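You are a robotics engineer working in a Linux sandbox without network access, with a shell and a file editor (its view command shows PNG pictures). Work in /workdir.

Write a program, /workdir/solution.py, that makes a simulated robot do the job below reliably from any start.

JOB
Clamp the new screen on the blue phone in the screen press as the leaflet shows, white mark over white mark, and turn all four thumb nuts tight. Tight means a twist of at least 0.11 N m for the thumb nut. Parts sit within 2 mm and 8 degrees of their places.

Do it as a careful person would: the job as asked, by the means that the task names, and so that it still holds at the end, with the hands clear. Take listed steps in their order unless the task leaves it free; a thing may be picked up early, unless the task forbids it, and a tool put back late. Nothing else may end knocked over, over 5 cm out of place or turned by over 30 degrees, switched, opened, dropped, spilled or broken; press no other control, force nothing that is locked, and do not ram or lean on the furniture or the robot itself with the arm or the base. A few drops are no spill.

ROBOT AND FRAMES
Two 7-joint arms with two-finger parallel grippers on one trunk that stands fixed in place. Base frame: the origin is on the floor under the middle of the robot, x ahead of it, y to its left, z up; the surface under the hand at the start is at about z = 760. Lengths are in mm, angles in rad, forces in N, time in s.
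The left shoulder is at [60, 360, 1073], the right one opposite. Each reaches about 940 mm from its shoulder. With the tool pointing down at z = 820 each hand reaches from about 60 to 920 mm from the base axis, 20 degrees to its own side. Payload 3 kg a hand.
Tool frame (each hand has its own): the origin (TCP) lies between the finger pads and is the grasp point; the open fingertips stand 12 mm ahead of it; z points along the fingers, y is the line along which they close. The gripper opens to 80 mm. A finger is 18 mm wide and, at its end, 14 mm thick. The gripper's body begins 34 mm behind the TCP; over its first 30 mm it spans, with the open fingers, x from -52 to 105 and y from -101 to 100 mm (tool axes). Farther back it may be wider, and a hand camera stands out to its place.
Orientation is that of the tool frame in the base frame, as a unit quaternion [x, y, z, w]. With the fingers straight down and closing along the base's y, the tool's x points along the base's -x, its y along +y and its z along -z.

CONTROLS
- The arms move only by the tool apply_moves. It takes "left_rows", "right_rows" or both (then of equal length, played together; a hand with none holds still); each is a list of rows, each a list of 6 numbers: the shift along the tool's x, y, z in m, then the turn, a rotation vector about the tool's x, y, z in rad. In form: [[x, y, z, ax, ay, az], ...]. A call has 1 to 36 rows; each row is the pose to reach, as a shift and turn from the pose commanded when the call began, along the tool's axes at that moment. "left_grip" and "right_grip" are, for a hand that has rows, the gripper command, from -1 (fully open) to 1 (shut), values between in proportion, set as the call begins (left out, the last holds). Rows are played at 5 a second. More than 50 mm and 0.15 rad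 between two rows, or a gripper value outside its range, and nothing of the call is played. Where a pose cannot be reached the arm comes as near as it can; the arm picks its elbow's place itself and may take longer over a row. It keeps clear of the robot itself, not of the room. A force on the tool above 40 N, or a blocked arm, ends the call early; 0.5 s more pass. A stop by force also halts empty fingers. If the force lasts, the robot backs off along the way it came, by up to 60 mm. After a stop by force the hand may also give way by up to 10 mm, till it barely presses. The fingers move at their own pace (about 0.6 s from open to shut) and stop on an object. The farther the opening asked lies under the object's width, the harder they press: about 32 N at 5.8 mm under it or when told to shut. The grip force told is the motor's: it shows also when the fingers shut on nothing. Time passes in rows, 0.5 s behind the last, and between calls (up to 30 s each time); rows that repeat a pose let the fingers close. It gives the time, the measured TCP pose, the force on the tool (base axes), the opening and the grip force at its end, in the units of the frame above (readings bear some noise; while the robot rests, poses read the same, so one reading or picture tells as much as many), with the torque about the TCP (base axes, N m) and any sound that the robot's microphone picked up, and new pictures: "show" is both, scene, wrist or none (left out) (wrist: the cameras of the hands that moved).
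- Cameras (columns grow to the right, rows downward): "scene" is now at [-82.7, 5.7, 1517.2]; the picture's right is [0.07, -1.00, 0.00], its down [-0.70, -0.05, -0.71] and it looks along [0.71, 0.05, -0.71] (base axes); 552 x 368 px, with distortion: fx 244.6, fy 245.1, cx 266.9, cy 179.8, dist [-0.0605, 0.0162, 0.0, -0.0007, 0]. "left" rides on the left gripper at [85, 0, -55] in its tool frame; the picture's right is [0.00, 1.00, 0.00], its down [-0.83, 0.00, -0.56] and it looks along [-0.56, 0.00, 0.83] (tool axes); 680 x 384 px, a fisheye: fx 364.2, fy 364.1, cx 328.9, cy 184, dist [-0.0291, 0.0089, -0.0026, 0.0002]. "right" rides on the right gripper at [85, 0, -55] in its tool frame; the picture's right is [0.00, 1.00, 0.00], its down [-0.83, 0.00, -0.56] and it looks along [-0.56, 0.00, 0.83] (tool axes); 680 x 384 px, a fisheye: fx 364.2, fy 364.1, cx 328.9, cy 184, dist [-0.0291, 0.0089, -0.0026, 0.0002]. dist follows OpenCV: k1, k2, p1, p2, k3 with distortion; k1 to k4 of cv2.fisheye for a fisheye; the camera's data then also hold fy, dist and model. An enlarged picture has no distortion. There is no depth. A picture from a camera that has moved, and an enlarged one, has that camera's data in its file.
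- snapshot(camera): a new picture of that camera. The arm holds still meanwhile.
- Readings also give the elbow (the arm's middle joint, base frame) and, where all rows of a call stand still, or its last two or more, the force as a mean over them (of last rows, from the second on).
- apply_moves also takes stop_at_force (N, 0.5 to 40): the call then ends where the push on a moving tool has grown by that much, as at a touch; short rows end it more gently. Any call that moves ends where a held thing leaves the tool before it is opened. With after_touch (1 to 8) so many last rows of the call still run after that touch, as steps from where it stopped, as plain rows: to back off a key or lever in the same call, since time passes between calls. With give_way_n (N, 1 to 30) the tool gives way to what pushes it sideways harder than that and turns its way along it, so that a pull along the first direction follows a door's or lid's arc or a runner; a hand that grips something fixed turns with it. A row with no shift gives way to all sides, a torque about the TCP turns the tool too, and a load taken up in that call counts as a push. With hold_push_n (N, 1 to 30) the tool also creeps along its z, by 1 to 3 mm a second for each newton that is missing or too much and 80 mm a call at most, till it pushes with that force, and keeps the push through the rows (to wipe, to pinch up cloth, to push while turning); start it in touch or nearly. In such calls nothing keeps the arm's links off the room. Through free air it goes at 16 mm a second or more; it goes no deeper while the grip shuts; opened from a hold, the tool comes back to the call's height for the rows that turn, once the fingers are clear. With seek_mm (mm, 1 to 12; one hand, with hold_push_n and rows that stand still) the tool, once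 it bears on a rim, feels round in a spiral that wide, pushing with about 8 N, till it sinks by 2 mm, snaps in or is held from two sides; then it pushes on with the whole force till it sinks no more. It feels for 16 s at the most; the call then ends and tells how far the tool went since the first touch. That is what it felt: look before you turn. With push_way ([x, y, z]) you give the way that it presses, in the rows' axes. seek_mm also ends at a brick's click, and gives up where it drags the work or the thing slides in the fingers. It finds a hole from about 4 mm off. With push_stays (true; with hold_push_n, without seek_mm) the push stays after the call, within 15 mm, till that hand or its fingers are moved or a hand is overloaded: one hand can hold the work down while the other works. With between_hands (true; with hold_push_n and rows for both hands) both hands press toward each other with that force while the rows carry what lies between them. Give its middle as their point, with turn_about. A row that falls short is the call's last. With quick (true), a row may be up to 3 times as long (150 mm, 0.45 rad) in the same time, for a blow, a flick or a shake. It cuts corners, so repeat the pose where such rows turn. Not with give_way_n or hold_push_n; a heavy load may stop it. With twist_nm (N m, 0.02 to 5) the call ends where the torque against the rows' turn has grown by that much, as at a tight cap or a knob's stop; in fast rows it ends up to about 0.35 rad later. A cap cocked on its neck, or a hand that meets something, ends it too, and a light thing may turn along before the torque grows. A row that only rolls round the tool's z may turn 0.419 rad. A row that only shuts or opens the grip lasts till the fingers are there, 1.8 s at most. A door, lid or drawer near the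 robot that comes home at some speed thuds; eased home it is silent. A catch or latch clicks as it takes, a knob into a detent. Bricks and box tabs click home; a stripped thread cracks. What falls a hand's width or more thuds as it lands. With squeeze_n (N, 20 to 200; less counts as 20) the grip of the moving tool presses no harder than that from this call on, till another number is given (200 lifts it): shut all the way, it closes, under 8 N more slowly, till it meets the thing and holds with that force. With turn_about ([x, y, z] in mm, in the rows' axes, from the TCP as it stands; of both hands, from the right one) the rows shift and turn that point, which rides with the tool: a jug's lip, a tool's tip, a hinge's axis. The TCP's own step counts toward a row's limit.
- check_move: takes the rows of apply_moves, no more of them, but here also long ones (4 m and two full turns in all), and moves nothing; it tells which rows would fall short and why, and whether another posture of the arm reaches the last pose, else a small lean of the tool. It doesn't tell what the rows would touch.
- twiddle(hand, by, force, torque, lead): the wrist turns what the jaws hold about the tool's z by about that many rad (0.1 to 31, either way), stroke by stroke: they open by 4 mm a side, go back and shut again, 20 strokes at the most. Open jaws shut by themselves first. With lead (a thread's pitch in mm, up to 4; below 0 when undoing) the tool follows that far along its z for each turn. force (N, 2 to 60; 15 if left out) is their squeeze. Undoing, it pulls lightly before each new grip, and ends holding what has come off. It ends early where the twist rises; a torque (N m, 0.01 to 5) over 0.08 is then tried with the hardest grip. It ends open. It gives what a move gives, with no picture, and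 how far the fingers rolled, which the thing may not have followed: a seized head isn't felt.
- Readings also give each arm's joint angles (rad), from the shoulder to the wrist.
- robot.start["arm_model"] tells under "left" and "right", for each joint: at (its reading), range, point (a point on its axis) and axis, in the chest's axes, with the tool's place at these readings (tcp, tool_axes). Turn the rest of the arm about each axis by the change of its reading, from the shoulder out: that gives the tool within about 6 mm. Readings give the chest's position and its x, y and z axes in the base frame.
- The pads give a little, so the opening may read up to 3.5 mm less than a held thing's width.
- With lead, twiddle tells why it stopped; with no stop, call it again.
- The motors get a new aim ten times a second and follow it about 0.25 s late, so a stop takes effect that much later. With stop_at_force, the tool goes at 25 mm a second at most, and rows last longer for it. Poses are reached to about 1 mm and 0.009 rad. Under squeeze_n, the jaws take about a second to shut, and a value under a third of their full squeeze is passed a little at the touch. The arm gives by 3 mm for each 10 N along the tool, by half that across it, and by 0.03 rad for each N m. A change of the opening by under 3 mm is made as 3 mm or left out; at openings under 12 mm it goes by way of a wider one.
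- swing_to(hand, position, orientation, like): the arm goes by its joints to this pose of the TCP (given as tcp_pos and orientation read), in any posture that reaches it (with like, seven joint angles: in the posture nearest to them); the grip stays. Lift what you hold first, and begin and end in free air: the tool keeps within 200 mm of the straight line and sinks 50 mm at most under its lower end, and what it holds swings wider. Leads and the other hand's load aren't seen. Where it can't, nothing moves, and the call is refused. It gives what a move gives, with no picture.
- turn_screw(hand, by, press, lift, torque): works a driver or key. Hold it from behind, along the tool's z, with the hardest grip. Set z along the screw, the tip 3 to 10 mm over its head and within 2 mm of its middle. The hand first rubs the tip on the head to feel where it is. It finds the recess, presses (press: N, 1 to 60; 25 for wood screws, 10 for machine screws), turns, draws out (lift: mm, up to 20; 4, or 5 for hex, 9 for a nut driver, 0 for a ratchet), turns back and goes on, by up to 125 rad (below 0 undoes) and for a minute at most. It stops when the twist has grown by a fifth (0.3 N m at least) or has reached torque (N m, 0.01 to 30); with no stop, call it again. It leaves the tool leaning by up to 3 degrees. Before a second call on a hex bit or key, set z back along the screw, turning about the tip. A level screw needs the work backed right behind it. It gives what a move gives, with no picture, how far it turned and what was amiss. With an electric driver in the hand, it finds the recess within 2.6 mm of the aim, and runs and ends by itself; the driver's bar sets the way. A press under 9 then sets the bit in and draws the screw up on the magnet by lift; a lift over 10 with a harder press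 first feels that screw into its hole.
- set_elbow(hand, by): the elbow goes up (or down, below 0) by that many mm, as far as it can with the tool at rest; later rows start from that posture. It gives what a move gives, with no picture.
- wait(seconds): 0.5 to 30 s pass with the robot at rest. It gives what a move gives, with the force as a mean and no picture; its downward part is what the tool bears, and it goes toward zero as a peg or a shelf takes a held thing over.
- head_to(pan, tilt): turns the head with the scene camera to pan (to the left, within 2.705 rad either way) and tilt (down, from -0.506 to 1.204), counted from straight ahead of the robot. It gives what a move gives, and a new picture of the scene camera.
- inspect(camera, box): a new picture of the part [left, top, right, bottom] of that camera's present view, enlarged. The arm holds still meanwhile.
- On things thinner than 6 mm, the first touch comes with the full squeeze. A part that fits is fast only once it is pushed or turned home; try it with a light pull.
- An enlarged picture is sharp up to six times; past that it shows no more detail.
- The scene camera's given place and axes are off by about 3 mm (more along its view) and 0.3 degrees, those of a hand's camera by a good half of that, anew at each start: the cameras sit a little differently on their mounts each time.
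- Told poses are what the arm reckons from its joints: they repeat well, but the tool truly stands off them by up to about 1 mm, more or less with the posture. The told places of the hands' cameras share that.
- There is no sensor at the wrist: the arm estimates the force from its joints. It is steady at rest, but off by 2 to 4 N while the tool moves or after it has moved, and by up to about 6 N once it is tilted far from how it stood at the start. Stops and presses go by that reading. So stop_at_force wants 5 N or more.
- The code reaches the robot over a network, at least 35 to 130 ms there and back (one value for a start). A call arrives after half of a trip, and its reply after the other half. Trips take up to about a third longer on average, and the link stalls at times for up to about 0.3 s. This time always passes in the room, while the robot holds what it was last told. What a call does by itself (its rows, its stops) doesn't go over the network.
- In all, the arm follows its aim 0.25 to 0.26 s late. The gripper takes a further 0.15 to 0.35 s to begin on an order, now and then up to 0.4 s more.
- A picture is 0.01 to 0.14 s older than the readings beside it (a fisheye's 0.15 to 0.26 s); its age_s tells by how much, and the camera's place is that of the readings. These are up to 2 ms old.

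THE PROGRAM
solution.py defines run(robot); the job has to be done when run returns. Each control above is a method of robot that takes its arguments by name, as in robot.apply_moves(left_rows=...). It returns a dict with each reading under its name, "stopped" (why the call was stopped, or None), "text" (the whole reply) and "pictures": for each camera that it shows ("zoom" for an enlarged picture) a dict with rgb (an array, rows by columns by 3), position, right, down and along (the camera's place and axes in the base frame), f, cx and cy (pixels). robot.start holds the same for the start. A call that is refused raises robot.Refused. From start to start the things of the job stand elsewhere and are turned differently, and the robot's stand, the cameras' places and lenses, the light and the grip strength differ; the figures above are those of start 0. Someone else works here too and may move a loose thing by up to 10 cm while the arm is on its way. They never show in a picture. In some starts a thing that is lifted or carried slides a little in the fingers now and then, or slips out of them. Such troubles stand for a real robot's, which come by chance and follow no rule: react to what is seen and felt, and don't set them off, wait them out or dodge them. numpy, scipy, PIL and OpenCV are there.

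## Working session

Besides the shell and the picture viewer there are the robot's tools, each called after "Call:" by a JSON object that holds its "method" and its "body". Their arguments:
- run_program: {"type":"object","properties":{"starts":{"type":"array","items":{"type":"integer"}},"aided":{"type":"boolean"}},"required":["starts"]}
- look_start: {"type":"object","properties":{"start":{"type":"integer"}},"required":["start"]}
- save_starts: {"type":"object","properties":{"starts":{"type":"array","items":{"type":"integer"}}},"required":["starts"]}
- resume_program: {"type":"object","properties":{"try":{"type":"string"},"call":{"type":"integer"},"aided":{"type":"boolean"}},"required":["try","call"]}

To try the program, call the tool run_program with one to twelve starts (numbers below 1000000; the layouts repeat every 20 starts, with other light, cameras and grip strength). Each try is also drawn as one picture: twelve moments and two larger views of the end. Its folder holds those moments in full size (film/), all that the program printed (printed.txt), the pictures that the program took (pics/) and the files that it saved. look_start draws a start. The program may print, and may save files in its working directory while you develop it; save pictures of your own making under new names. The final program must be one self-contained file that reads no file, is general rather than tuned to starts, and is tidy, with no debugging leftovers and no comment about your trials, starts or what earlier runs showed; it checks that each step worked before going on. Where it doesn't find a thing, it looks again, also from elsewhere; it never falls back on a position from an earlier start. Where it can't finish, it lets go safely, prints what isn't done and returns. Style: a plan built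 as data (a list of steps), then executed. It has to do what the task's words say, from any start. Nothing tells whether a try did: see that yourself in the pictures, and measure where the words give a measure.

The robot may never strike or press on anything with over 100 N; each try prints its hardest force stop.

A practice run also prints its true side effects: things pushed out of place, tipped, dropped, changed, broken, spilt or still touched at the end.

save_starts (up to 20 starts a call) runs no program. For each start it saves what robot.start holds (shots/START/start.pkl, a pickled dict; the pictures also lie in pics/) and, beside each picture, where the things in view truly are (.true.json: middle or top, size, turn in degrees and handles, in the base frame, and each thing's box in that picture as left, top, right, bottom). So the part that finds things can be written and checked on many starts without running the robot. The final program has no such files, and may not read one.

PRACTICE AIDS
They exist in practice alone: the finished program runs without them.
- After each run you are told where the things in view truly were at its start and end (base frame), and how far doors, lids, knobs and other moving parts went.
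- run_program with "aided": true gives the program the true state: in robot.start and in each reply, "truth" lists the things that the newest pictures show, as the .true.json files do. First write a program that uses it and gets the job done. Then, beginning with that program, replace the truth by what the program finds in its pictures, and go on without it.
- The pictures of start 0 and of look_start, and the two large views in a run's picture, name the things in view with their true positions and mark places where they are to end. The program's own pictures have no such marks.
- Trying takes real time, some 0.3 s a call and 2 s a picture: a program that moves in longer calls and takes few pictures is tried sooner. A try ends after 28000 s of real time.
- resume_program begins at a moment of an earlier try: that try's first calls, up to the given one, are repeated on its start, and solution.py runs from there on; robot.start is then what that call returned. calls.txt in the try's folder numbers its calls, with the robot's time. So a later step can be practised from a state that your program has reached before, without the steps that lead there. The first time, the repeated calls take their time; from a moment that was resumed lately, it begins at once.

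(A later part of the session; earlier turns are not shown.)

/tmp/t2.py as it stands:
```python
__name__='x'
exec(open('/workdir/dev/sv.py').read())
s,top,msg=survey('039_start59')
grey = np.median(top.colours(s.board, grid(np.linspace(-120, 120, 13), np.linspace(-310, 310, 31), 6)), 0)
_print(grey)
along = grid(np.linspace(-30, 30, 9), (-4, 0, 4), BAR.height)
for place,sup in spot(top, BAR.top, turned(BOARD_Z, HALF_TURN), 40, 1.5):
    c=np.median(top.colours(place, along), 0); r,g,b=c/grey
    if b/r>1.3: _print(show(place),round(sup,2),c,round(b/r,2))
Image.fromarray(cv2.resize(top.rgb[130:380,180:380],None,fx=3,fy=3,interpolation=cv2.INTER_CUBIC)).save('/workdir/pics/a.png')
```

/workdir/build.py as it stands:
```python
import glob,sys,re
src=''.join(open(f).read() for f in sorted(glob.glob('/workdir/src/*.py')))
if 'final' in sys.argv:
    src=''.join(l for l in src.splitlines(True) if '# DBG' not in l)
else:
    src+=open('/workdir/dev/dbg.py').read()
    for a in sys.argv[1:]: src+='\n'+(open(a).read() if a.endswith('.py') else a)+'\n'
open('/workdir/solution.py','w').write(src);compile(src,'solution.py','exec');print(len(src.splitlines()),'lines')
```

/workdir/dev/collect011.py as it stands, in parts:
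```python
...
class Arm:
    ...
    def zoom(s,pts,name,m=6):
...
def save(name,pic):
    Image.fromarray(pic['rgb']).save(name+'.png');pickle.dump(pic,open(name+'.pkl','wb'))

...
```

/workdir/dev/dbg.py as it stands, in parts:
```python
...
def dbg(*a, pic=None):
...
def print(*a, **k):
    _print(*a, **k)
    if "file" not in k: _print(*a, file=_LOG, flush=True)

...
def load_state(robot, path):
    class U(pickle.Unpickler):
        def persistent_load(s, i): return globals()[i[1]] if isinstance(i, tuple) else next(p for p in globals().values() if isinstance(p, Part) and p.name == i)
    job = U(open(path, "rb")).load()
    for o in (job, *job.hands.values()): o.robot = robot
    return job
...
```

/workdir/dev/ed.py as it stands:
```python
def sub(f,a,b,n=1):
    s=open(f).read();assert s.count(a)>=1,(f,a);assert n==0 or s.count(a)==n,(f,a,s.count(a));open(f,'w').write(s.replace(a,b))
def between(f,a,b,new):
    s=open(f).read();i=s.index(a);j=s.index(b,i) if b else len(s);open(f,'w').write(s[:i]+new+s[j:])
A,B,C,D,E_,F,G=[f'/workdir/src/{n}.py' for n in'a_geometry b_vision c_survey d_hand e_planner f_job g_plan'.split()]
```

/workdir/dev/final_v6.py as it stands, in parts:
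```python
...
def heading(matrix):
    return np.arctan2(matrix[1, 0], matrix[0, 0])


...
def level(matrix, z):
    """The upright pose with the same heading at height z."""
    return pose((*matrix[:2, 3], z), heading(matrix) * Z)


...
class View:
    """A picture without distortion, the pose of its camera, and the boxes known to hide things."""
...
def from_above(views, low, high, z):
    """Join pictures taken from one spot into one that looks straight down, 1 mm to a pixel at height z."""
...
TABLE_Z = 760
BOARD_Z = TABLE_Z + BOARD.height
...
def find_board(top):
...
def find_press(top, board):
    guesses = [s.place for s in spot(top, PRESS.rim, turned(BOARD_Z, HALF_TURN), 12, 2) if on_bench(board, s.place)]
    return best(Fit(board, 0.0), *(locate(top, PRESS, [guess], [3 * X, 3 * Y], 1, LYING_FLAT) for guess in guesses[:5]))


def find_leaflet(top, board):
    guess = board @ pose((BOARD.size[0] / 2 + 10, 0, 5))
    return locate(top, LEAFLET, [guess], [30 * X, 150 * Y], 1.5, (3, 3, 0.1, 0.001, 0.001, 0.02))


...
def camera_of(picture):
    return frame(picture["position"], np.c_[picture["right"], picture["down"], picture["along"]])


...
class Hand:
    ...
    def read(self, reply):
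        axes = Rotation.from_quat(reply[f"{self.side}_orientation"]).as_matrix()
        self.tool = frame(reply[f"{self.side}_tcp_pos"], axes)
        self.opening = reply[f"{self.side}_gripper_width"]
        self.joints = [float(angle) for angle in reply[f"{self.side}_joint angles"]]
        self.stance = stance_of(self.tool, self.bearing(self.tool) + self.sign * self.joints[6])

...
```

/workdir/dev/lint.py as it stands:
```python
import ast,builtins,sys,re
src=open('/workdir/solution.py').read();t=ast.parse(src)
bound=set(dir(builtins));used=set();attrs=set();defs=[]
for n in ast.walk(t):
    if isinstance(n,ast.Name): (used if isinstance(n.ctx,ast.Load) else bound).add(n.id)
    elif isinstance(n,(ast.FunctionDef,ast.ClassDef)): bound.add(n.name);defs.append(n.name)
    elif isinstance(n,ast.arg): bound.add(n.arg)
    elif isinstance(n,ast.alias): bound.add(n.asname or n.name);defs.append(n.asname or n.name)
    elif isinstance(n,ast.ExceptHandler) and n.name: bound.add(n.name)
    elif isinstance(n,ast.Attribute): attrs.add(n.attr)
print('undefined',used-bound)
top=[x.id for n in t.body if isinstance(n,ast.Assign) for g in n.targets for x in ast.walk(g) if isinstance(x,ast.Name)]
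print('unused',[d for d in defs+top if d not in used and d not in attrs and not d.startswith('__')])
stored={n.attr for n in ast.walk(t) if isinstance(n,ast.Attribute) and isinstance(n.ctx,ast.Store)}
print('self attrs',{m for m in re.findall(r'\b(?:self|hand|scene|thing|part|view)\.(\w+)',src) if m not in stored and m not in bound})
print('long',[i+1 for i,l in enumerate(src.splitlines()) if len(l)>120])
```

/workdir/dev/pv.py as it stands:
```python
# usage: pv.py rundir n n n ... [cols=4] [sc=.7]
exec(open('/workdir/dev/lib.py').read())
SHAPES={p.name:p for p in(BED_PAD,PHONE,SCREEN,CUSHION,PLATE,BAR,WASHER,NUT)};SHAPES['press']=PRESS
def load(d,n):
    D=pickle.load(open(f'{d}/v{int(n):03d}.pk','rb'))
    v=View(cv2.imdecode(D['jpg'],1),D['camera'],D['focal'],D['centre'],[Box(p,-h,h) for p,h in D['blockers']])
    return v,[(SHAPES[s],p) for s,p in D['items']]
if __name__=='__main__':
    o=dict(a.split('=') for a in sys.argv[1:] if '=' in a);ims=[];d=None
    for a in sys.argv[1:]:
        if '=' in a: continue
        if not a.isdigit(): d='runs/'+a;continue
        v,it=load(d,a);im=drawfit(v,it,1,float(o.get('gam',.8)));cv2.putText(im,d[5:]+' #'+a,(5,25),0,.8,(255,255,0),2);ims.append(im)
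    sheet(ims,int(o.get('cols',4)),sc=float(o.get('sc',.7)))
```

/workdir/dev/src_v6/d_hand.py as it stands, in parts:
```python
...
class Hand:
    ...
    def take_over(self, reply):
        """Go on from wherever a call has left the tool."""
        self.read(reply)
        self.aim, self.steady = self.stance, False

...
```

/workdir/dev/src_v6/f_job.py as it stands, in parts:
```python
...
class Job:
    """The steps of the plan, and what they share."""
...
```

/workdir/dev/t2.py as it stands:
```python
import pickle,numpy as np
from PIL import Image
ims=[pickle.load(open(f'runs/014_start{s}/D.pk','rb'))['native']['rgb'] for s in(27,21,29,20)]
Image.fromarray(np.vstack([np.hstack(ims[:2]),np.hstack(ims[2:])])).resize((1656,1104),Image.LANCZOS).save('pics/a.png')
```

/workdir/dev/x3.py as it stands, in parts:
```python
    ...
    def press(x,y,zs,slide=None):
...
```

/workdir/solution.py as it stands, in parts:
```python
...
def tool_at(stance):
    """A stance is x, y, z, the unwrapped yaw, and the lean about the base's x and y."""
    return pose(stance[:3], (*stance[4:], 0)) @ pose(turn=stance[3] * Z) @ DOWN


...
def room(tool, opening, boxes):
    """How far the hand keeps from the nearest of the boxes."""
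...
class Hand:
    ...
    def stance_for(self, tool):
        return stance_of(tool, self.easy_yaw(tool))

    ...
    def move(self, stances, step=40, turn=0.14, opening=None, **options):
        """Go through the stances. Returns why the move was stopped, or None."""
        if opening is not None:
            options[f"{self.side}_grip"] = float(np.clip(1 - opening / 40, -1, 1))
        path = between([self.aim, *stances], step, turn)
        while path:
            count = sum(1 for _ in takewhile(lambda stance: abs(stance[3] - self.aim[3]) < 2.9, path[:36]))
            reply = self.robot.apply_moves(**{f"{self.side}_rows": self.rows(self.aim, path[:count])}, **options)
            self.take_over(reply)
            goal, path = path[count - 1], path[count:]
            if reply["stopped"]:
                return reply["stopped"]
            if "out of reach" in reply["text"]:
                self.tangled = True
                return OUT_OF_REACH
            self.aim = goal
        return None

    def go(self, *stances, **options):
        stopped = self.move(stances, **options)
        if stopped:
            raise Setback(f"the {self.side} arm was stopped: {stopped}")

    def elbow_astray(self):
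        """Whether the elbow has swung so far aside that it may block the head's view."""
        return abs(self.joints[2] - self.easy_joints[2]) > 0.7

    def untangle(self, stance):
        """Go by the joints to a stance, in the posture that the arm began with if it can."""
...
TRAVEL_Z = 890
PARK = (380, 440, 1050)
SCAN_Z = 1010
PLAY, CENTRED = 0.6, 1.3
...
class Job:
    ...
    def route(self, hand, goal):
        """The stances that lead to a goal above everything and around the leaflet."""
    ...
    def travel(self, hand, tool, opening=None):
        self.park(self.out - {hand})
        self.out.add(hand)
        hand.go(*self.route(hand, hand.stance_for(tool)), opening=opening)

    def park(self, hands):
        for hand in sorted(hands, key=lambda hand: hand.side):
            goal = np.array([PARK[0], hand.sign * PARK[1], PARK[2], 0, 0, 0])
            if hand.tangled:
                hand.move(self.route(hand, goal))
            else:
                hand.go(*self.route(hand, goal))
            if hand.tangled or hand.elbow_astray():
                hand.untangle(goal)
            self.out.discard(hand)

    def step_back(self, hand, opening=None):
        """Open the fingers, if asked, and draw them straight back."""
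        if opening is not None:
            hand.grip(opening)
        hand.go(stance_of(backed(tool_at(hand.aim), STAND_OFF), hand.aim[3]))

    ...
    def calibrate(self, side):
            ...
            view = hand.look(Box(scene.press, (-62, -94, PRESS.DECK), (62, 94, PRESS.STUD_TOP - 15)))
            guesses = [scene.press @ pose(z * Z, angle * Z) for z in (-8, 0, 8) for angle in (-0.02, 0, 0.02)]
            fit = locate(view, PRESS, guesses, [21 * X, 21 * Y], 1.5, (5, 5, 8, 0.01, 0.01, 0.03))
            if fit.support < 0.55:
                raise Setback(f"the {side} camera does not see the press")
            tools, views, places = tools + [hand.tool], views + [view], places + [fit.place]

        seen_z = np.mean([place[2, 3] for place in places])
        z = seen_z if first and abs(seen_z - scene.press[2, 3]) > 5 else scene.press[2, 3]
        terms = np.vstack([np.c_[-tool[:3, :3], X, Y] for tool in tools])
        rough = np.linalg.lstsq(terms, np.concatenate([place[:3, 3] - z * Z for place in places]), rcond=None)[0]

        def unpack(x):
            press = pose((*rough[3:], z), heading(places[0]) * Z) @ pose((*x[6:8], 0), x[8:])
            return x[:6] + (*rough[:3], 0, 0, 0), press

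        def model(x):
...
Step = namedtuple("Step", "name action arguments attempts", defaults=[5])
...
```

View /workdir/runs/046_start95/film.png

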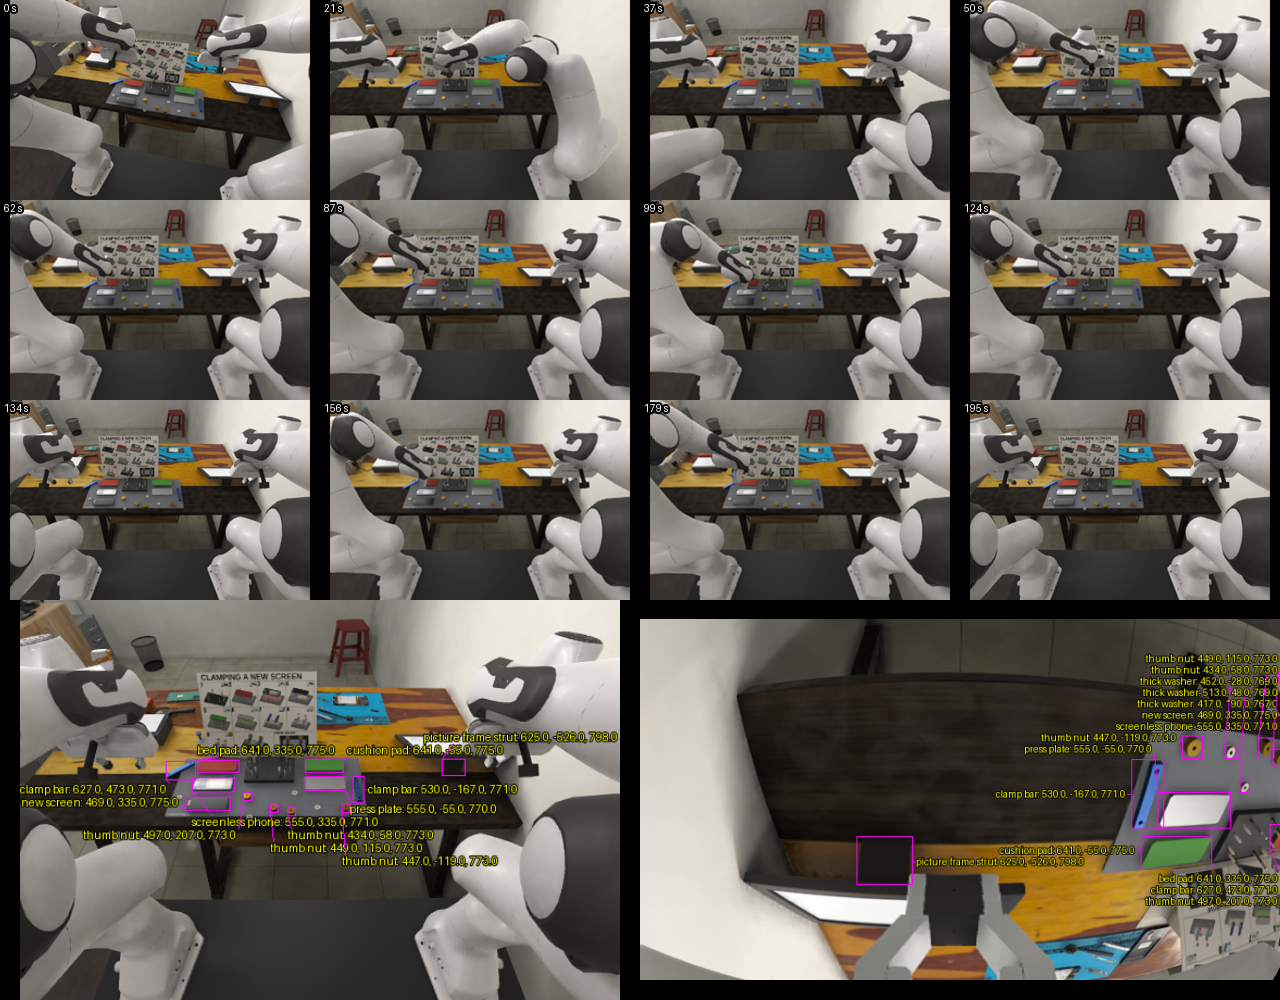

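View /workdir/runs/046_start87/film.png

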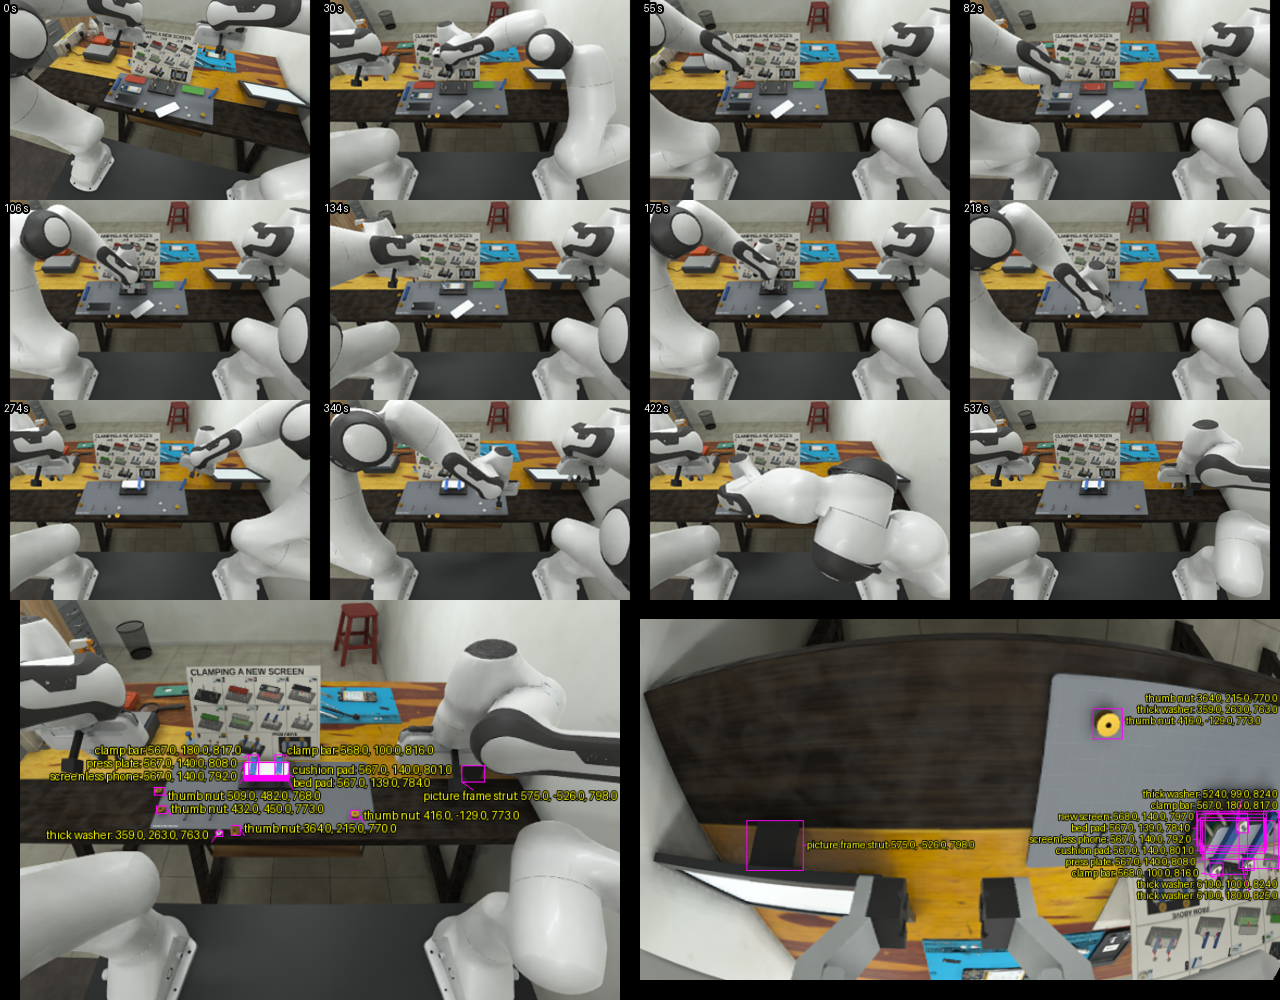

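```bash
cd /workdir && cat > /tmp/d95.py <<'EOF'
import os,json,glob; os.chdir('/tmp'); exec(open('/workdir/dev/final_v6.py').read())
from PIL import Image
np.set_printoptions(precision=2,suppress=True)
def pic(f):
    d=json.load(open(f)); d=d.get('camera',d) if isinstance(d.get('camera'),dict) else d
    d['rgb']=np.array(Image.open(f[:-4]+'png').convert('RGB')); return d
for run in ('046_start95','044_start75'):
    fs=sorted(glob.glob(f'/workdir/runs/{run}/pics/*zoom.json'))
    vs=[View(p['rgb'],camera_of(p),p['f'],(p['cx'],p['cy'])) for p in map(pic,fs[:6])]
    bench=(220,-560),(900,620),BOARD_Z+4
    seen=find_board(from_above(vs,*bench)); board=level(seen.place,TABLE_Z)
    for v in vs: v.camera=board@inv(seen.place)@v.camera
    top=from_above(vs,*bench); lf=find_leaflet(top,board); pr=find_press(top,board)
    print(run,'board',board[:3,3],'leaflet',lf.place[:3,3],round(np.degrees(heading(lf.place)),1),round(lf.support,2),'press',pr.place[:3,3],flush=True)
    for f in fs[12:14]: p=pic(f); print('  ',os.path.basename(f),np.array(p['position']),np.array(p['right']))
EOF
timeout 50 python3 /tmp/d95.py
```

```text
046_start95 board [550.36 145.86 760.  ] leaflet [693.67 186.75 765.03] 0.4 1.0 press [611.71 145.88 766.45]
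   039_zoom.json [585.  420.5 945.1] [ 1.    0.01 -0.  ]
   043_zoom.json [630.4 421.6 882.9] [ 1.   -0.    0.09]
044_start75 board [557.55 143.29 760.  ] leaflet [701.34 183.69 765.03] 0.2 1.0 press [618.24 143.09 767.55]
   040_zoom.json [588.  421.3 944.6] [ 1.  0. -0.]
   044_zoom.json [630.8 420.4 889.3] [ 1.   -0.01  0.09]
```

```bash
cd /workdir && echo 'PLAN = PLAN[:3] + [PLAN[3]._replace(attempts=1)]; Job.finish = lambda job: None' > dev/t2.py && python3 build.py "exec(open('/workdir/dev/t2.py').read())"
```

```text
1809 lines
```

Call:
{"method": "run_program", "body": {"starts": [95]}}

```text
start 95: the program ran to its end; ended at 66 s after 41 calls; force stops 0; side effects: none; picture: runs/047_start95/film.png
truly, at the start (base frame, mm): bed pad middle [641.0, 335.0, 775.0], turned -90.0 degrees; screenless phone middle [555.0, 335.0, 771.0], turned -90.0 degrees; new screen middle [469.0, 335.0, 775.0], turned -90.0 degrees; cushion pad middle [641.0, -55.0, 775.0], turned -90.0 degrees; press plate middle [555.0, -55.0, 770.0], turned -90.0 degrees; clamp bar middle [626.0, 472.0, 771.0], turned -147.0 degrees; clamp bar middle [530.0, -167.0, 771.0], turned 93.0 degrees; thick washer middle [417.0, 190.0, 767.0], turned -52.0 degrees; thick washer middle [496.0, 439.0, 769.0], turned -100.0 degrees; thick washer middle [513.0, 48.0, 769.0], turned 61.0 degrees; thick washer middle [452.0, -28.0, 769.0], turned -153.0 degrees; thumb nut middle [434.0, 58.0, 773.0], turned -84.0 degrees; thumb nut middle [497.0, 207.0, 773.0], turned -54.0 degrees; thumb nut middle [449.0, 115.0, 773.0], turned -131.0 degrees; thumb nut middle [447.0, -119.0, 773.0], turned -29.0 degrees; job board middle [555.0, 140.0, 766.0], turned -90.0 degrees
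truly, at the end (base frame, mm): bed pad middle [641.0, 335.0, 775.0], turned -90.0 degrees; screenless phone middle [555.0, 335.0, 771.0], turned -90.0 degrees; new screen middle [469.0, 335.0, 775.0], turned -90.0 degrees; cushion pad middle [641.0, -55.0, 775.0], turned -90.0 degrees; press plate middle [555.0, -55.0, 770.0], turned -90.0 degrees; clamp bar middle [626.0, 472.0, 771.0], turned -147.0 degrees; clamp bar middle [530.0, -167.0, 771.0], turned 93.0 degrees; thick washer middle [417.0, 190.0, 767.0], turned -52.0 degrees; thick washer middle [496.0, 439.0, 769.0], turned -100.0 degrees; thick washer middle [513.0, 48.0, 769.0], turned 61.0 degrees; thick washer middle [452.0, -28.0, 769.0], turned -153.0 degrees; thumb nut middle [434.0, 58.0, 773.0], turned -84.0 degrees; thumb nut middle [497.0, 207.0, 773.0], turned -54.0 degrees; thumb nut middle [449.0, 115.0, 773.0], turned -130.0 degrees; thumb nut middle [447.0, -119.0, 773.0], turned -29.0 degrees; screen press middle [617.0, 140.0, 801.0], turned -90.0 degrees
truly, parts that move: picture frame strut turns from -88 (shut) to 0 (open) degrees: 0 at the start, 0 to 0 on the way, 0 at the end
Setback: the fingers met something on the way to the red bed pad.
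Not done: lay the bed pad, and the 0 steps after it.
```

```bash
cd /workdir && cp dev/final_v6.py solution.py; cat runs/047_start95/log.txt | cut -c1-170; sed -n 30,45p runs/047_start95/replies.txt | cut -c1-260; python3 dev/pv.py 047_start95 1 2 cols=2 sc=1
```

```text
== 0 survey the bench call 0 clock 0.0 
survey 0.84 0.9 ['d pad', 'n pad', 'plate', 'phone', 'creen', 'p bar', 'p bar', 'b nut', 'b nut', 'b nut', 'b nut', 'asher', 'asher', 'asher', 'asher'] 
== 1 calibrate the right camera call 9 clock 5.8 
calibrate right 0.94 [ 1.82 -1.14  0.36] [-1.88 -3.56 -0.14] [616.76 139.84 759.73] h -0.1 t 0.1 
== 2 calibrate the left camera call 18 clock 29.2 
calibrate left 0.88 [-1.13 -1.15  6.16] [-2.47 -4.81  0.96] [617.   139.83 759.73] h -0.1 t 0.0 
== 3 lay the bed pad call 29 clock 49.0 
look1 red bed pad left 0.87 [640.79 334.96 767.3 ] h -90.2 t 0.2 True #1
look2 0.73 [641.31 334.8  766.03] h -90.2 t 1.6 #2
grasp [639.92 327.95 777.74  -1.57  -0.01  -0.11] 68.6 hold [ 7.   -1.08 11.65  0.    0.09 -0.  ] room 4.1 
Setback: the fingers met something on the way to the red bed pad.
Not done: lay the bed pad, and the 0 steps after it.
30 apply_moves {'left_rows': (11, array([ -15.32, -197.92,    9.49,    0.  ,    0.  ,   -1.44])), 'left_grip': -0.7149999999999999} 53.9 [586.3 335.2 889.7] [-0.3 -1.2  0.2] 68.6 [-0.39  0.25  0.43  2.3  -0.18  0.62 -1.39] 
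31 wait {'seconds': 0.5} 54.9 
32 inspect {'camera': 'left', 'box': [301, 0, 599, 308]} None 
33 check_move {'left_rows': (2, array([ -0.56,  53.97, 111.11,  -0.09,  -0.  ,   0.01]))} None every row is in reach
34 apply_moves {'left_rows': (2, array([-0.31, 49.51, 61.31, -0.09, -0.  ,  0.01])), 'left_grip': -0.7149999999999999} 58.0 [635.5 335.  828.3] [-1.1 -0.9  1.3] 68.6 [-0.31  0.48  0.33  2.17 -0.34  0.45 -1.3 ] 
35 wait {'seconds': 0.5} 59.0 
36 inspect {'camera': 'left', 'box': [179, 0, 476, 345]} None 
37 check_move {'left_rows': (2, array([-6.97,  0.19, 51.23, -0.03, -0.01, -0.  ]))} None every row is in reach
38 apply_moves {'left_rows': (1, array([-6.63, -0.83, 11.24, -0.03, -0.01, -0.  ])), 'left_grip': -0.7149999999999999} 61.0 [635.5 328.5 817.3] [-0.7 -2.   1.1] 68.6 [-0.29  0.5   0.32  2.19 -0.36  0.39 -1.27] 
39 apply_moves {'left_rows': (11, array([ 0.,  0., 40.,  0.,  0., -0.])), 'stop_at_force': 6} 63.5 [640.  328.3 783.9] [-0.5 -0.5  1.9] 68.9 [-0.26  0.59  0.27  2.15 -0.4   0.34 -1.24] stopped in row 10 (left hand): the force on the tool changed by as much as 
40 apply_moves {'left_rows': (4, array([-0.26, -0.76,  6.12, -0.  ,  0.  , -0.  ])), 'stop_at_force': 6} 64.9 [640.  328.8 783.7] [-0.2 -0.6  2.6] 68.6 [-0.25  0.59  0.27  2.15 -0.4   0.34 -1.24] stopped in row 4 (left hand): the force on the tool changed by a
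41 apply_moves {'left_rows': (2, array([  0.,   0., -50.,   0.,   0.,  -0.]))} 65.8 [633.2 328.4 832.7] [ 0.4 -1.2 -1.1] 68.6 [-0.31  0.46  0.34  2.2  -0.34  0.41 -1.28] 
```

View /workdir/pics/a.png

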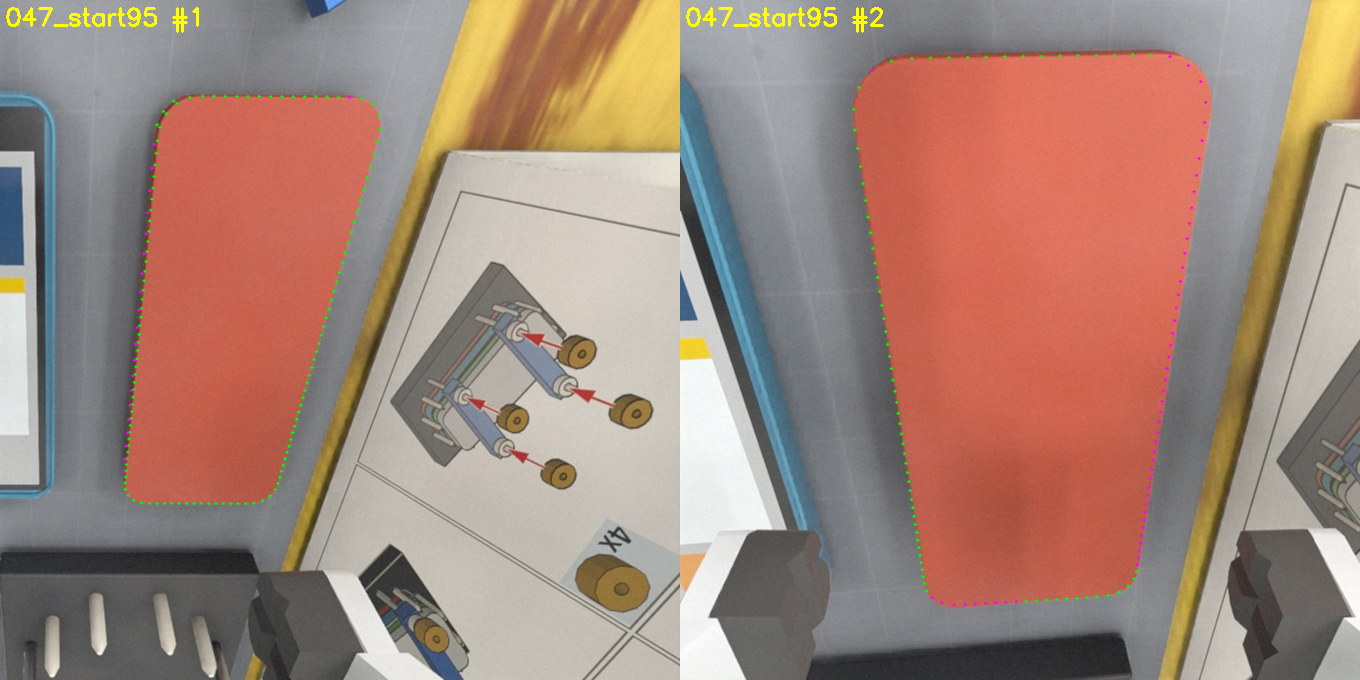

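```bash
cd /workdir && cat > /tmp/e3.py <<'EOF'
exec(open('/workdir/dev/ed.py').read())
sub(F,"abs(seen_z - scene.press[2, 3]) > 5 else","abs(seen_z - scene.press[2, 3]) > CAMERA_DEPTH_ERROR else")
sub(F,"PARK = (380, 440, 1050)\n","PARK, MIDWAY = (380, 440, 1050), (400, 200, 1050)\nCAMERA_DEPTH_ERROR = 11\n")
between(F,"    def park(self, hands):","    def step_back",'''    def park(self, hands):
        """Draw hands back. An arm that has wound up is set right midway, where its elbow has room."""
        for hand in sorted(hands, key=lambda hand: hand.side):
            midway, goal = (np.array([x, hand.sign * y, z, 0, 0, 0]) for x, y, z in (MIDWAY, PARK))
            if hand.tangled:
                hand.move(self.route(hand, midway))
                hand.untangle(midway)
            elif hand.elbow_astray():
                hand.go(*self.route(hand, midway))
                hand.untangle(midway)
            hand.go(*self.route(hand, goal))
            if hand.elbow_astray():
                hand.untangle(goal)
            self.out.discard(hand)

''')
sub(D,'''            if reply["stopped"]:
                return reply["stopped"]
''','''            if reply["stopped"]:
                self.tangled |= "blocked" in reply["stopped"]
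                return reply["stopped"]
''')
sub(D,"so far aside that it may block the head's view.","so far aside that it may meet a wall or block the head's view.")
EOF
python3 /tmp/e3.py; cat > dev/t3.py <<'EOF'
import glob, json
_FULL = PLAN
def _across(job):
    h = job.hands["right"]
    for f in sorted(glob.glob("/workdir/runs/046_start87/pics/*zoom.json"))[-5:]:
        tool = camera_of(json.load(open(f))) @ inv(h.mount)
        st = h.stance_for(tool); st[4:] = 0
        if st[2] < 880: st[2] = 835
        if st[1] > 275: continue
        job.travel(h, tool_at(st), opening=28); dbg("at", h.stance, h.joints, h.elbow_astray())
    job.park(job.out); dbg("parked", h.stance, h.joints)
def _branch(job):
    if job.scene.board[0, 3] < 530: PLAN.append(Step("across", _across, (), 2))
    else: PLAN.extend([_FULL[2], _FULL[3]._replace(attempts=1)])
PLAN = PLAN[:2] + [Step("branch", _branch, ())]
EOF
python3 build.py final && python3 dev/lint.py && cp solution.py dev/final_v7.py && python3 build.py "exec(open('/workdir/dev/t3.py').read())"; python3 -c "
import glob,json
for f in sorted(glob.glob('/workdir/runs/046_start87/pics/*zoom.json'))[-6:]: print(f[-13:],json.load(open(f))['position'])"
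```

```text
1712 lines
undefined set()
unused ['run']
self attrs set()
long []
1815 lines
336_zoom.json [525.3, 102.1, 938.6]
340_zoom.json [341.1, 165.6, 944.9]
345_zoom.json [273.5, 207.0, 943.7]
350_zoom.json [369.8, 363.3, 944.7]
355_zoom.json [273.8, 208.1, 943.6]
359_zoom.json [251.7, 291.1, 859.1]
```

Call:
{"method": "run_program", "body": {"starts": [87,95]}}

```text
start 87: the program ran to its end; ended at 43 s after 23 calls; force stops 0; side effects: none; picture: runs/048_start87/film.png
truly, at the start (base frame, mm): bed pad middle [591.0, 335.0, 775.0], turned -90.0 degrees; screenless phone middle [505.0, 335.0, 771.0], turned -90.0 degrees; new screen middle [419.0, 335.0, 775.0], turned -90.0 degrees; cushion pad middle [591.0, -55.0, 775.0], turned -90.0 degrees; press plate middle [405.0, 75.0, 770.0], turned 132.0 degrees; clamp bar middle [525.0, 442.0, 771.0], turned -90.0 degrees; clamp bar middle [604.0, -186.0, 771.0], turned 63.0 degrees; thick washer middle [446.0, -31.0, 769.0], turned -26.0 degrees; thick washer middle [413.0, 213.0, 769.0], turned -96.0 degrees; thick washer middle [396.0, -52.0, 769.0], turned 61.0 degrees; thick washer middle [359.0, 263.0, 763.0], turned 120.0 degrees; thumb nut middle [509.0, 482.0, 768.0], turned -107.0 degrees; thumb nut middle [432.0, 450.0, 773.0], turned 68.0 degrees; thumb nut middle [364.0, 215.0, 770.0], turned 131.0 degrees; thumb nut middle [416.0, -129.0, 773.0], turned -72.0 degrees; leaflet middle [745.0, 180.0, 893.0], turned -90.0 degrees
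truly, at the end (base frame, mm): bed pad middle [591.0, 335.0, 775.0], turned -90.0 degrees; screenless phone middle [505.0, 335.0, 771.0], turned -90.0 degrees; new screen middle [419.0, 335.0, 775.0], turned -90.0 degrees; cushion pad middle [591.0, -55.0, 775.0], turned -90.0 degrees; press plate middle [405.0, 75.0, 770.0], turned 132.0 degrees; clamp bar middle [525.0, 442.0, 771.0], turned -90.0 degrees; clamp bar middle [604.0, -186.0, 771.0], turned 63.0 degrees; thick washer middle [446.0, -31.0, 769.0], turned -26.0 degrees; thick washer middle [413.0, 213.0, 769.0], turned -96.0 degrees; thick washer middle [396.0, -52.0, 769.0], turned 61.0 degrees; thick washer middle [359.0, 263.0, 763.0], turned 120.0 degrees; thumb nut middle [509.0, 482.0, 768.0], turned -107.0 degrees; thumb nut middle [432.0, 450.0, 773.0], turned 68.0 degrees; thumb nut middle [364.0, 215.0, 770.0], turned 131.0 degrees; thumb nut middle [416.0, -129.0, 773.0], turned -72.0 degrees; picture frame strut middle [575.0, -526.0, 798.0], turned to 0.0 degrees (shut -88.0, open 0.0)
truly, parts that move: picture frame strut turns from -88 (shut) to 0 (open) degrees: 0 at the start, 0 to 0 on the way, 0 at the end
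The screen is clamped and all four nuts are tight.

start 95: the program ran to its end; ended at 85 s after 55 calls; force stops 0; side effects: none; picture: runs/048_start95/film.png
truly, at the start (base frame, mm): bed pad middle [641.0, 335.0, 775.0], turned -90.0 degrees; screenless phone middle [555.0, 335.0, 771.0], turned -90.0 degrees; new screen middle [469.0, 335.0, 775.0], turned -90.0 degrees; cushion pad middle [641.0, -55.0, 775.0], turned -90.0 degrees; press plate middle [555.0, -55.0, 770.0], turned -90.0 degrees; clamp bar middle [626.0, 472.0, 771.0], turned -147.0 degrees; clamp bar middle [530.0, -167.0, 771.0], turned 93.0 degrees; thick washer middle [417.0, 190.0, 767.0], turned -52.0 degrees; thick washer middle [496.0, 439.0, 769.0], turned -100.0 degrees; thick washer middle [513.0, 48.0, 769.0], turned 61.0 degrees; thick washer middle [452.0, -28.0, 769.0], turned -153.0 degrees; thumb nut middle [434.0, 58.0, 773.0], turned -84.0 degrees; thumb nut middle [497.0, 207.0, 773.0], turned -54.0 degrees; thumb nut middle [449.0, 115.0, 773.0], turned -131.0 degrees; thumb nut middle [447.0, -119.0, 773.0], turned -29.0 degrees; job board middle [555.0, 140.0, 766.0], turned -90.0 degrees
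truly, at the end (base frame, mm): bed pad middle [617.0, 140.0, 784.0], turned -90.0 degrees; screenless phone middle [555.0, 335.0, 771.0], turned -90.0 degrees; new screen middle [469.0, 335.0, 775.0], turned -90.0 degrees; cushion pad middle [641.0, -55.0, 775.0], turned -90.0 degrees; press plate middle [555.0, -55.0, 770.0], turned -90.0 degrees; clamp bar middle [626.0, 472.0, 771.0], turned -147.0 degrees; clamp bar middle [530.0, -167.0, 771.0], turned 93.0 degrees; thick washer middle [417.0, 190.0, 767.0], turned -52.0 degrees; thick washer middle [496.0, 439.0, 769.0], turned -100.0 degrees; thick washer middle [513.0, 48.0, 769.0], turned 61.0 degrees; thick washer middle [452.0, -28.0, 769.0], turned -153.0 degrees; thumb nut middle [434.0, 58.0, 773.0], turned -84.0 degrees; thumb nut middle [497.0, 207.0, 773.0], turned -54.0 degrees; thumb nut middle [449.0, 115.0, 773.0], turned -131.0 degrees; thumb nut middle [447.0, -119.0, 773.0], turned -29.0 degrees; picture frame strut middle [625.0, -526.0, 798.0], turned to 0.0 degrees (shut -88.0, open 0.0)
truly, parts that move: picture frame strut turns from -88 (shut) to 0 (open) degrees: 0 at the start, 0 to 0 on the way, 0 at the end
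The screen is clamped and all four nuts are tight.
```

```bash
cd /workdir && cp dev/final_v6.py solution.py; cat runs/048_start87/log.txt runs/048_start95/log.txt | cut -c1-170; tail -8 runs/048_start87/replies.txt | cut -c1-300
```

```text
== 0 survey the bench call 0 clock 0.0 
survey 0.78 0.86 ['plate', 'd pad', 'n pad', 'phone', 'creen', 'p bar', 'p bar', 'b nut', 'b nut', 'b nut', 'b nut', 'asher', 'asher', 'asher', 'asher'] 
== 1 calibrate the right camera call 9 clock 6.1 
calibrate right 0.94 [ 2.12  2.18 -3.12] [-0.03 -5.   -0.04] [567.59 139.99 766.  ] h -0.1 t 0.1 
== 2 branch call 18 clock 29.4 
== 3 across call 18 clock 29.4 
at [402.   225.8  891.     0.77   0.    -0.  ] [0.754, 0.627, 0.335, 1.684, -0.253, 0.869, 0.419] False 
at [358.6  207.4  890.6   -0.     0.01  -0.  ] [0.888, 0.506, 0.213, 1.862, -0.145, 0.784, 1.182] False 
at [359.1 209.  890.2  -0.    0.   -0. ] [0.89, 0.511, 0.213, 1.855, -0.147, 0.785, 1.182] False 
at [343.   267.5  835.6   -0.26  -0.    -0.  ] [1.018, 0.728, 0.15, 1.635, -0.141, 0.789, 1.492] False 
parked [ 379.6 -439.4 1050.    -0.     0.    -0. ] [0.251, -0.757, -0.473, 2.744, -0.349, 1.122, 0.054] 
The screen is clamped and all four nuts are tight.
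== 0 survey the bench call 0 clock 0.0 
survey 0.84 0.9 ['d pad', 'n pad', 'plate', 'phone', 'creen', 'p bar', 'p bar', 'b nut', 'b nut', 'b nut', 'b nut', 'asher', 'asher', 'asher', 'asher'] 
== 1 calibrate the right camera call 9 clock 5.8 
calibrate right 0.94 [ 1.89 -1.11 -5.97] [-1.65 -3.8  -0.33] [616.6  139.73 766.  ] h -0.1 t 0.1 
== 2 branch call 18 clock 29.0 
== 3 calibrate the left camera call 18 clock 29.0 
calibrate left 0.9 [-1.03 -1.45  0.01] [-2.71 -5.12  0.03] [616.94 140.   766.  ] h -0.1 t 0.1 
== 4 lay the bed pad call 29 clock 48.8 
look1 red bed pad left 0.87 [640.9  335.39 773.38] h 89.9 t 0.3 True #1
look2 0.92 [641.   335.44 773.22] h 89.9 t 0.3 #2
grasp [639.89 335.49 784.87  -1.57  -0.    -0.09] 68.6 hold [-0.    1.08 11.65 -3.14 -0.09  0.  ] room 2.3 
gripped 58.0 [ 0.8 -0.6  1.1] 
  load 0.97 [0.37 0.23 0.11] [ 0.6 -0.1 -0.1] | 0.91 [1.33 0.18 0.22] [ 0.8  0.1 -0.1] #3
  press 0.92 [616.63 140.46 765.67] h -0.2 t 0.1 #4
  hover [-0.15 -0.01 -0.48] [ 0.04  1.92 -9.49] 
  down 0.0 [ 0.2   0.35 -0.46] [-0.6 -2.6  0. ] 
check 0.95 [-0.04 -0.2   0.64] [-0.   0.1 -0. ] 0.73 #5
        
The screen is clamped and all four nuts are tight.
16 apply_moves {'right_rows': (11, array([-10.41, -11.8 ,   0.12,   0.  ,   0.  ,  -1.43])), 'right_grip': 1.0} 28.4 [583.3 135.8 906.2] [ 0.2 -0.5 -0.4] 0.0 [ 0.27  0.84  0.67  1.43 -0.56  1.07 -1.96] 
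17 wait {'seconds': 0.5} 29.4 
18 inspect {'camera': 'right', 'box': [108, 26, 526, 286]} None 
19 apply_moves {'right_rows': (16, array([-192.84,  -62.58,   15.05,   -0.  ,   -0.  ,    2.22])), 'right_grip': 0.30000000000000004} 33.6 [402.  225.8 891. ] [ 1.4  0.4 -0.8] 27.9 [ 0.75  0.63  0.34  1.68 -0.25  0.87  0.42] 
20 apply_moves {'right_rows': (6, array([43.45, 16.9 ,  1.04,  0.  ,  0.  ,  0.78])), 'right_grip': 0.30000000000000004} 35.6 [358.6 207.4 890.6] [0.1 0.6 0.8] 27.9 [ 0.89  0.51  0.21  1.86 -0.14  0.78  1.18] 
21 apply_moves {'right_rows': (1, array([-0.23,  1.48,  0.22,  0.  ,  0.  , -0.  ])), 'right_grip': 0.30000000000000004} 36.5 [359.1 209.  890.2] [-0.3 -0.3  0.6] 27.9 [ 0.89  0.51  0.21  1.85 -0.15  0.79  1.18] 
22 apply_moves {'right_rows': (3, array([15.9 , 58.59, 54.58,  0.  ,  0.  ,  0.26])), 'right_grip': 0.30000000000000004} 37.8 [343.  267.5 835.6] [ 0.6  0.6 -0.3] 27.9 [ 1.02  0.73  0.15  1.64 -0.14  0.79  1.49] 
23 apply_moves {'right_rows': (21, array([-219.01, -673.21, -215.  ,    0.  ,    0.  ,   -0.26]))} 42.6 [ 379.6 -439.4 1050. ] [-0.4  0.5 -0.1] 27.9 [ 0.25 -0.76 -0.47  2.74 -0.35  1.12  0.05] 
```

```bash
cd /workdir && cat > dev/t4.py <<'EOF'
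RESUME = True
def resumed(robot):
    job = load_state(robot, "/workdir/runs/048_start87/state03.pk")
    for h in job.hands.values(): h.take_over(robot.start)
    h = job.hands["right"]; job.out = {h}
    print("before", h.stance, h.joints, h.elbow_astray())
    return job
def _p(job):
    job.park(job.out); h = job.hands["right"]; print("parked", h.stance, h.joints)
PLAN = [Step("park", _p, (), 2)]
Job.recover = lambda job: None
EOF
python3 build.py "exec(open('/workdir/dev/t4.py').read())"
```

```text
1815 lines
```

Call:
{"method": "resume_program", "body": {"try": "046_start87", "call": 318}}

```text
start 87: the program ran to its end; ended at 501 s after 3 calls; force stops 0; side effects: none; picture: runs/049_start87/film.png
truly, at the start (base frame, mm): bed pad middle [591.0, 335.0, 775.0], turned -90.0 degrees; screenless phone middle [505.0, 335.0, 771.0], turned -90.0 degrees; new screen middle [419.0, 335.0, 775.0], turned -90.0 degrees; cushion pad middle [591.0, -55.0, 775.0], turned -90.0 degrees; press plate middle [405.0, 75.0, 770.0], turned 132.0 degrees; clamp bar middle [525.0, 442.0, 771.0], turned -90.0 degrees; clamp bar middle [604.0, -186.0, 771.0], turned 63.0 degrees; thick washer middle [446.0, -31.0, 769.0], turned -26.0 degrees; thick washer middle [413.0, 213.0, 769.0], turned -96.0 degrees; thick washer middle [396.0, -52.0, 769.0], turned 61.0 degrees; thick washer middle [359.0, 263.0, 763.0], turned 120.0 degrees; thumb nut middle [509.0, 482.0, 768.0], turned -107.0 degrees; thumb nut middle [432.0, 450.0, 773.0], turned 68.0 degrees; thumb nut middle [364.0, 215.0, 770.0], turned 131.0 degrees; thumb nut middle [416.0, -129.0, 773.0], turned -72.0 degrees; leaflet middle [745.0, 180.0, 893.0], turned -90.0 degrees
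truly, at the end (base frame, mm): bed pad middle [567.0, 139.0, 784.0], turned -90.0 degrees; screenless phone middle [567.0, 140.0, 792.0], turned -90.0 degrees; new screen middle [568.0, 140.0, 797.0], turned -90.0 degrees; cushion pad middle [567.0, 140.0, 801.0], turned -90.0 degrees; press plate middle [567.0, 140.0, 808.0], turned 90.0 degrees; clamp bar middle [568.0, 100.0, 816.0], turned -90.0 degrees; clamp bar middle [567.0, 180.0, 817.0], turned 91.0 degrees; thick washer middle [610.0, 100.0, 824.0], turned -21.0 degrees; thick washer middle [610.0, 180.0, 825.0], turned -98.0 degrees; thick washer middle [524.0, 99.0, 824.0], turned 71.0 degrees; thick washer middle [359.0, 263.0, 763.0], turned 120.0 degrees; thumb nut middle [509.0, 482.0, 768.0], turned -108.0 degrees; thumb nut middle [432.0, 450.0, 773.0], turned 68.0 degrees; thumb nut middle [364.0, 215.0, 770.0], turned 132.0 degrees; thumb nut middle [416.0, -129.0, 773.0], turned -72.0 degrees; picture frame strut middle [575.0, -526.0, 798.0], turned to 0.0 degrees (shut -88.0, open 0.0)
truly, parts that move: picture frame strut turns from -88 (shut) to 0 (open) degrees: 0 at the start, 0 to 0 on the way, 0 at the end
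before [342.7  266.6  823.9   -0.26  -0.05  -0.2 ] [-1.342, -0.918, 2.412, 1.641, 0.506, 0.794, 1.194] True
parked [ 380.2 -440.4 1049.5    0.    -0.    -0. ] [-0.454, -0.693, 0.201, 2.756, 0.145, 1.068, -0.37]
The screen is clamped and all four nuts are tight.
```

```bash
cd /workdir && cp dev/final_v7.py solution.py; d=$(ls -d runs/049* | head -1); cat $d/log.txt | cut -c1-220; cut -c1-330 $d/replies.txt | head -12
```

```text
before [342.7  266.6  823.9   -0.26  -0.05  -0.2 ] [-1.342, -0.918, 2.412, 1.641, 0.506, 0.794, 1.194] True
== 0 park call 0 clock 491.0 
parked [ 380.2 -440.4 1049.5    0.    -0.    -0. ] [-0.454, -0.693, 0.201, 2.756, 0.145, 1.068, -0.37]
The screen is clamped and all four nuts are tight.
1 apply_moves {'right_rows': (16, array([-218.47, -435.67, -185.96,   -0.03,    0.2 ,   -0.26]))} 494.8 [ 399.7 -199.4 1049.4] [ 0.7  1.8 -0.5] 23.5 [-1.65  0.88  2.2   2.59 -0.71  1.26  1.03] 
2 swing_to {'hand': 'right', 'position': [400, -200, 1050], 'orientation': [0.0, 1.0, 0.0, 0.0], 'like': [0.386, -0.028, 0.124, 1.991, 0.003, 1.176, 0.508]} 498.7 [ 400.2 -199.9 1050.8] [ 0.6  0.  -0.2] 23.5 [-0.23 -0.62  0.62  2.62  0.4   1.09  0.11] 
3 apply_moves {'right_rows': (7, array([  19.72, -240.14,    0.4 ,    0.  ,   -0.  ,   -0.  ]))} 500.8 [ 380.2 -440.4 1049.5] [ 0.4  1.2 -1.2] 23.5 [-0.45 -0.69  0.2   2.76  0.14  1.07 -0.37] 
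```

```bash
cd /workdir && cmp solution.py dev/final_v7.py && python3 dev/lint.py && python3 -c "import solution; print(len(solution.PLAN), 'steps')" && grep -c -i "dbg\|open(\|pickle\|truth" solution.py; diff dev/final_v6.py solution.py | grep -c '^[<>]'; python3 - <<'EOF'
from PIL import Image
import glob
ims=[]
for s in (86,89,90,91,93,102,103,99):
    f=sorted(glob.glob(f'/workdir/runs/046_start{s}/pics/*zoom.png'),key=lambda p:int(p.split('/')[-1].split('_')[0]))[-1]
    i=Image.open(f).convert('RGB'); i.thumbnail((380,300)); ims.append(i)
W=Image.new('RGB',(1520,600))
for k,i in enumerate(ims): W.paste(i,((k%4)*380,(k//4)*300))
W.save('/workdir/pics/end.png')
EOF
```

```text
undefined set()
unused ['run']
self attrs set()
long []
59 steps
0
22
```

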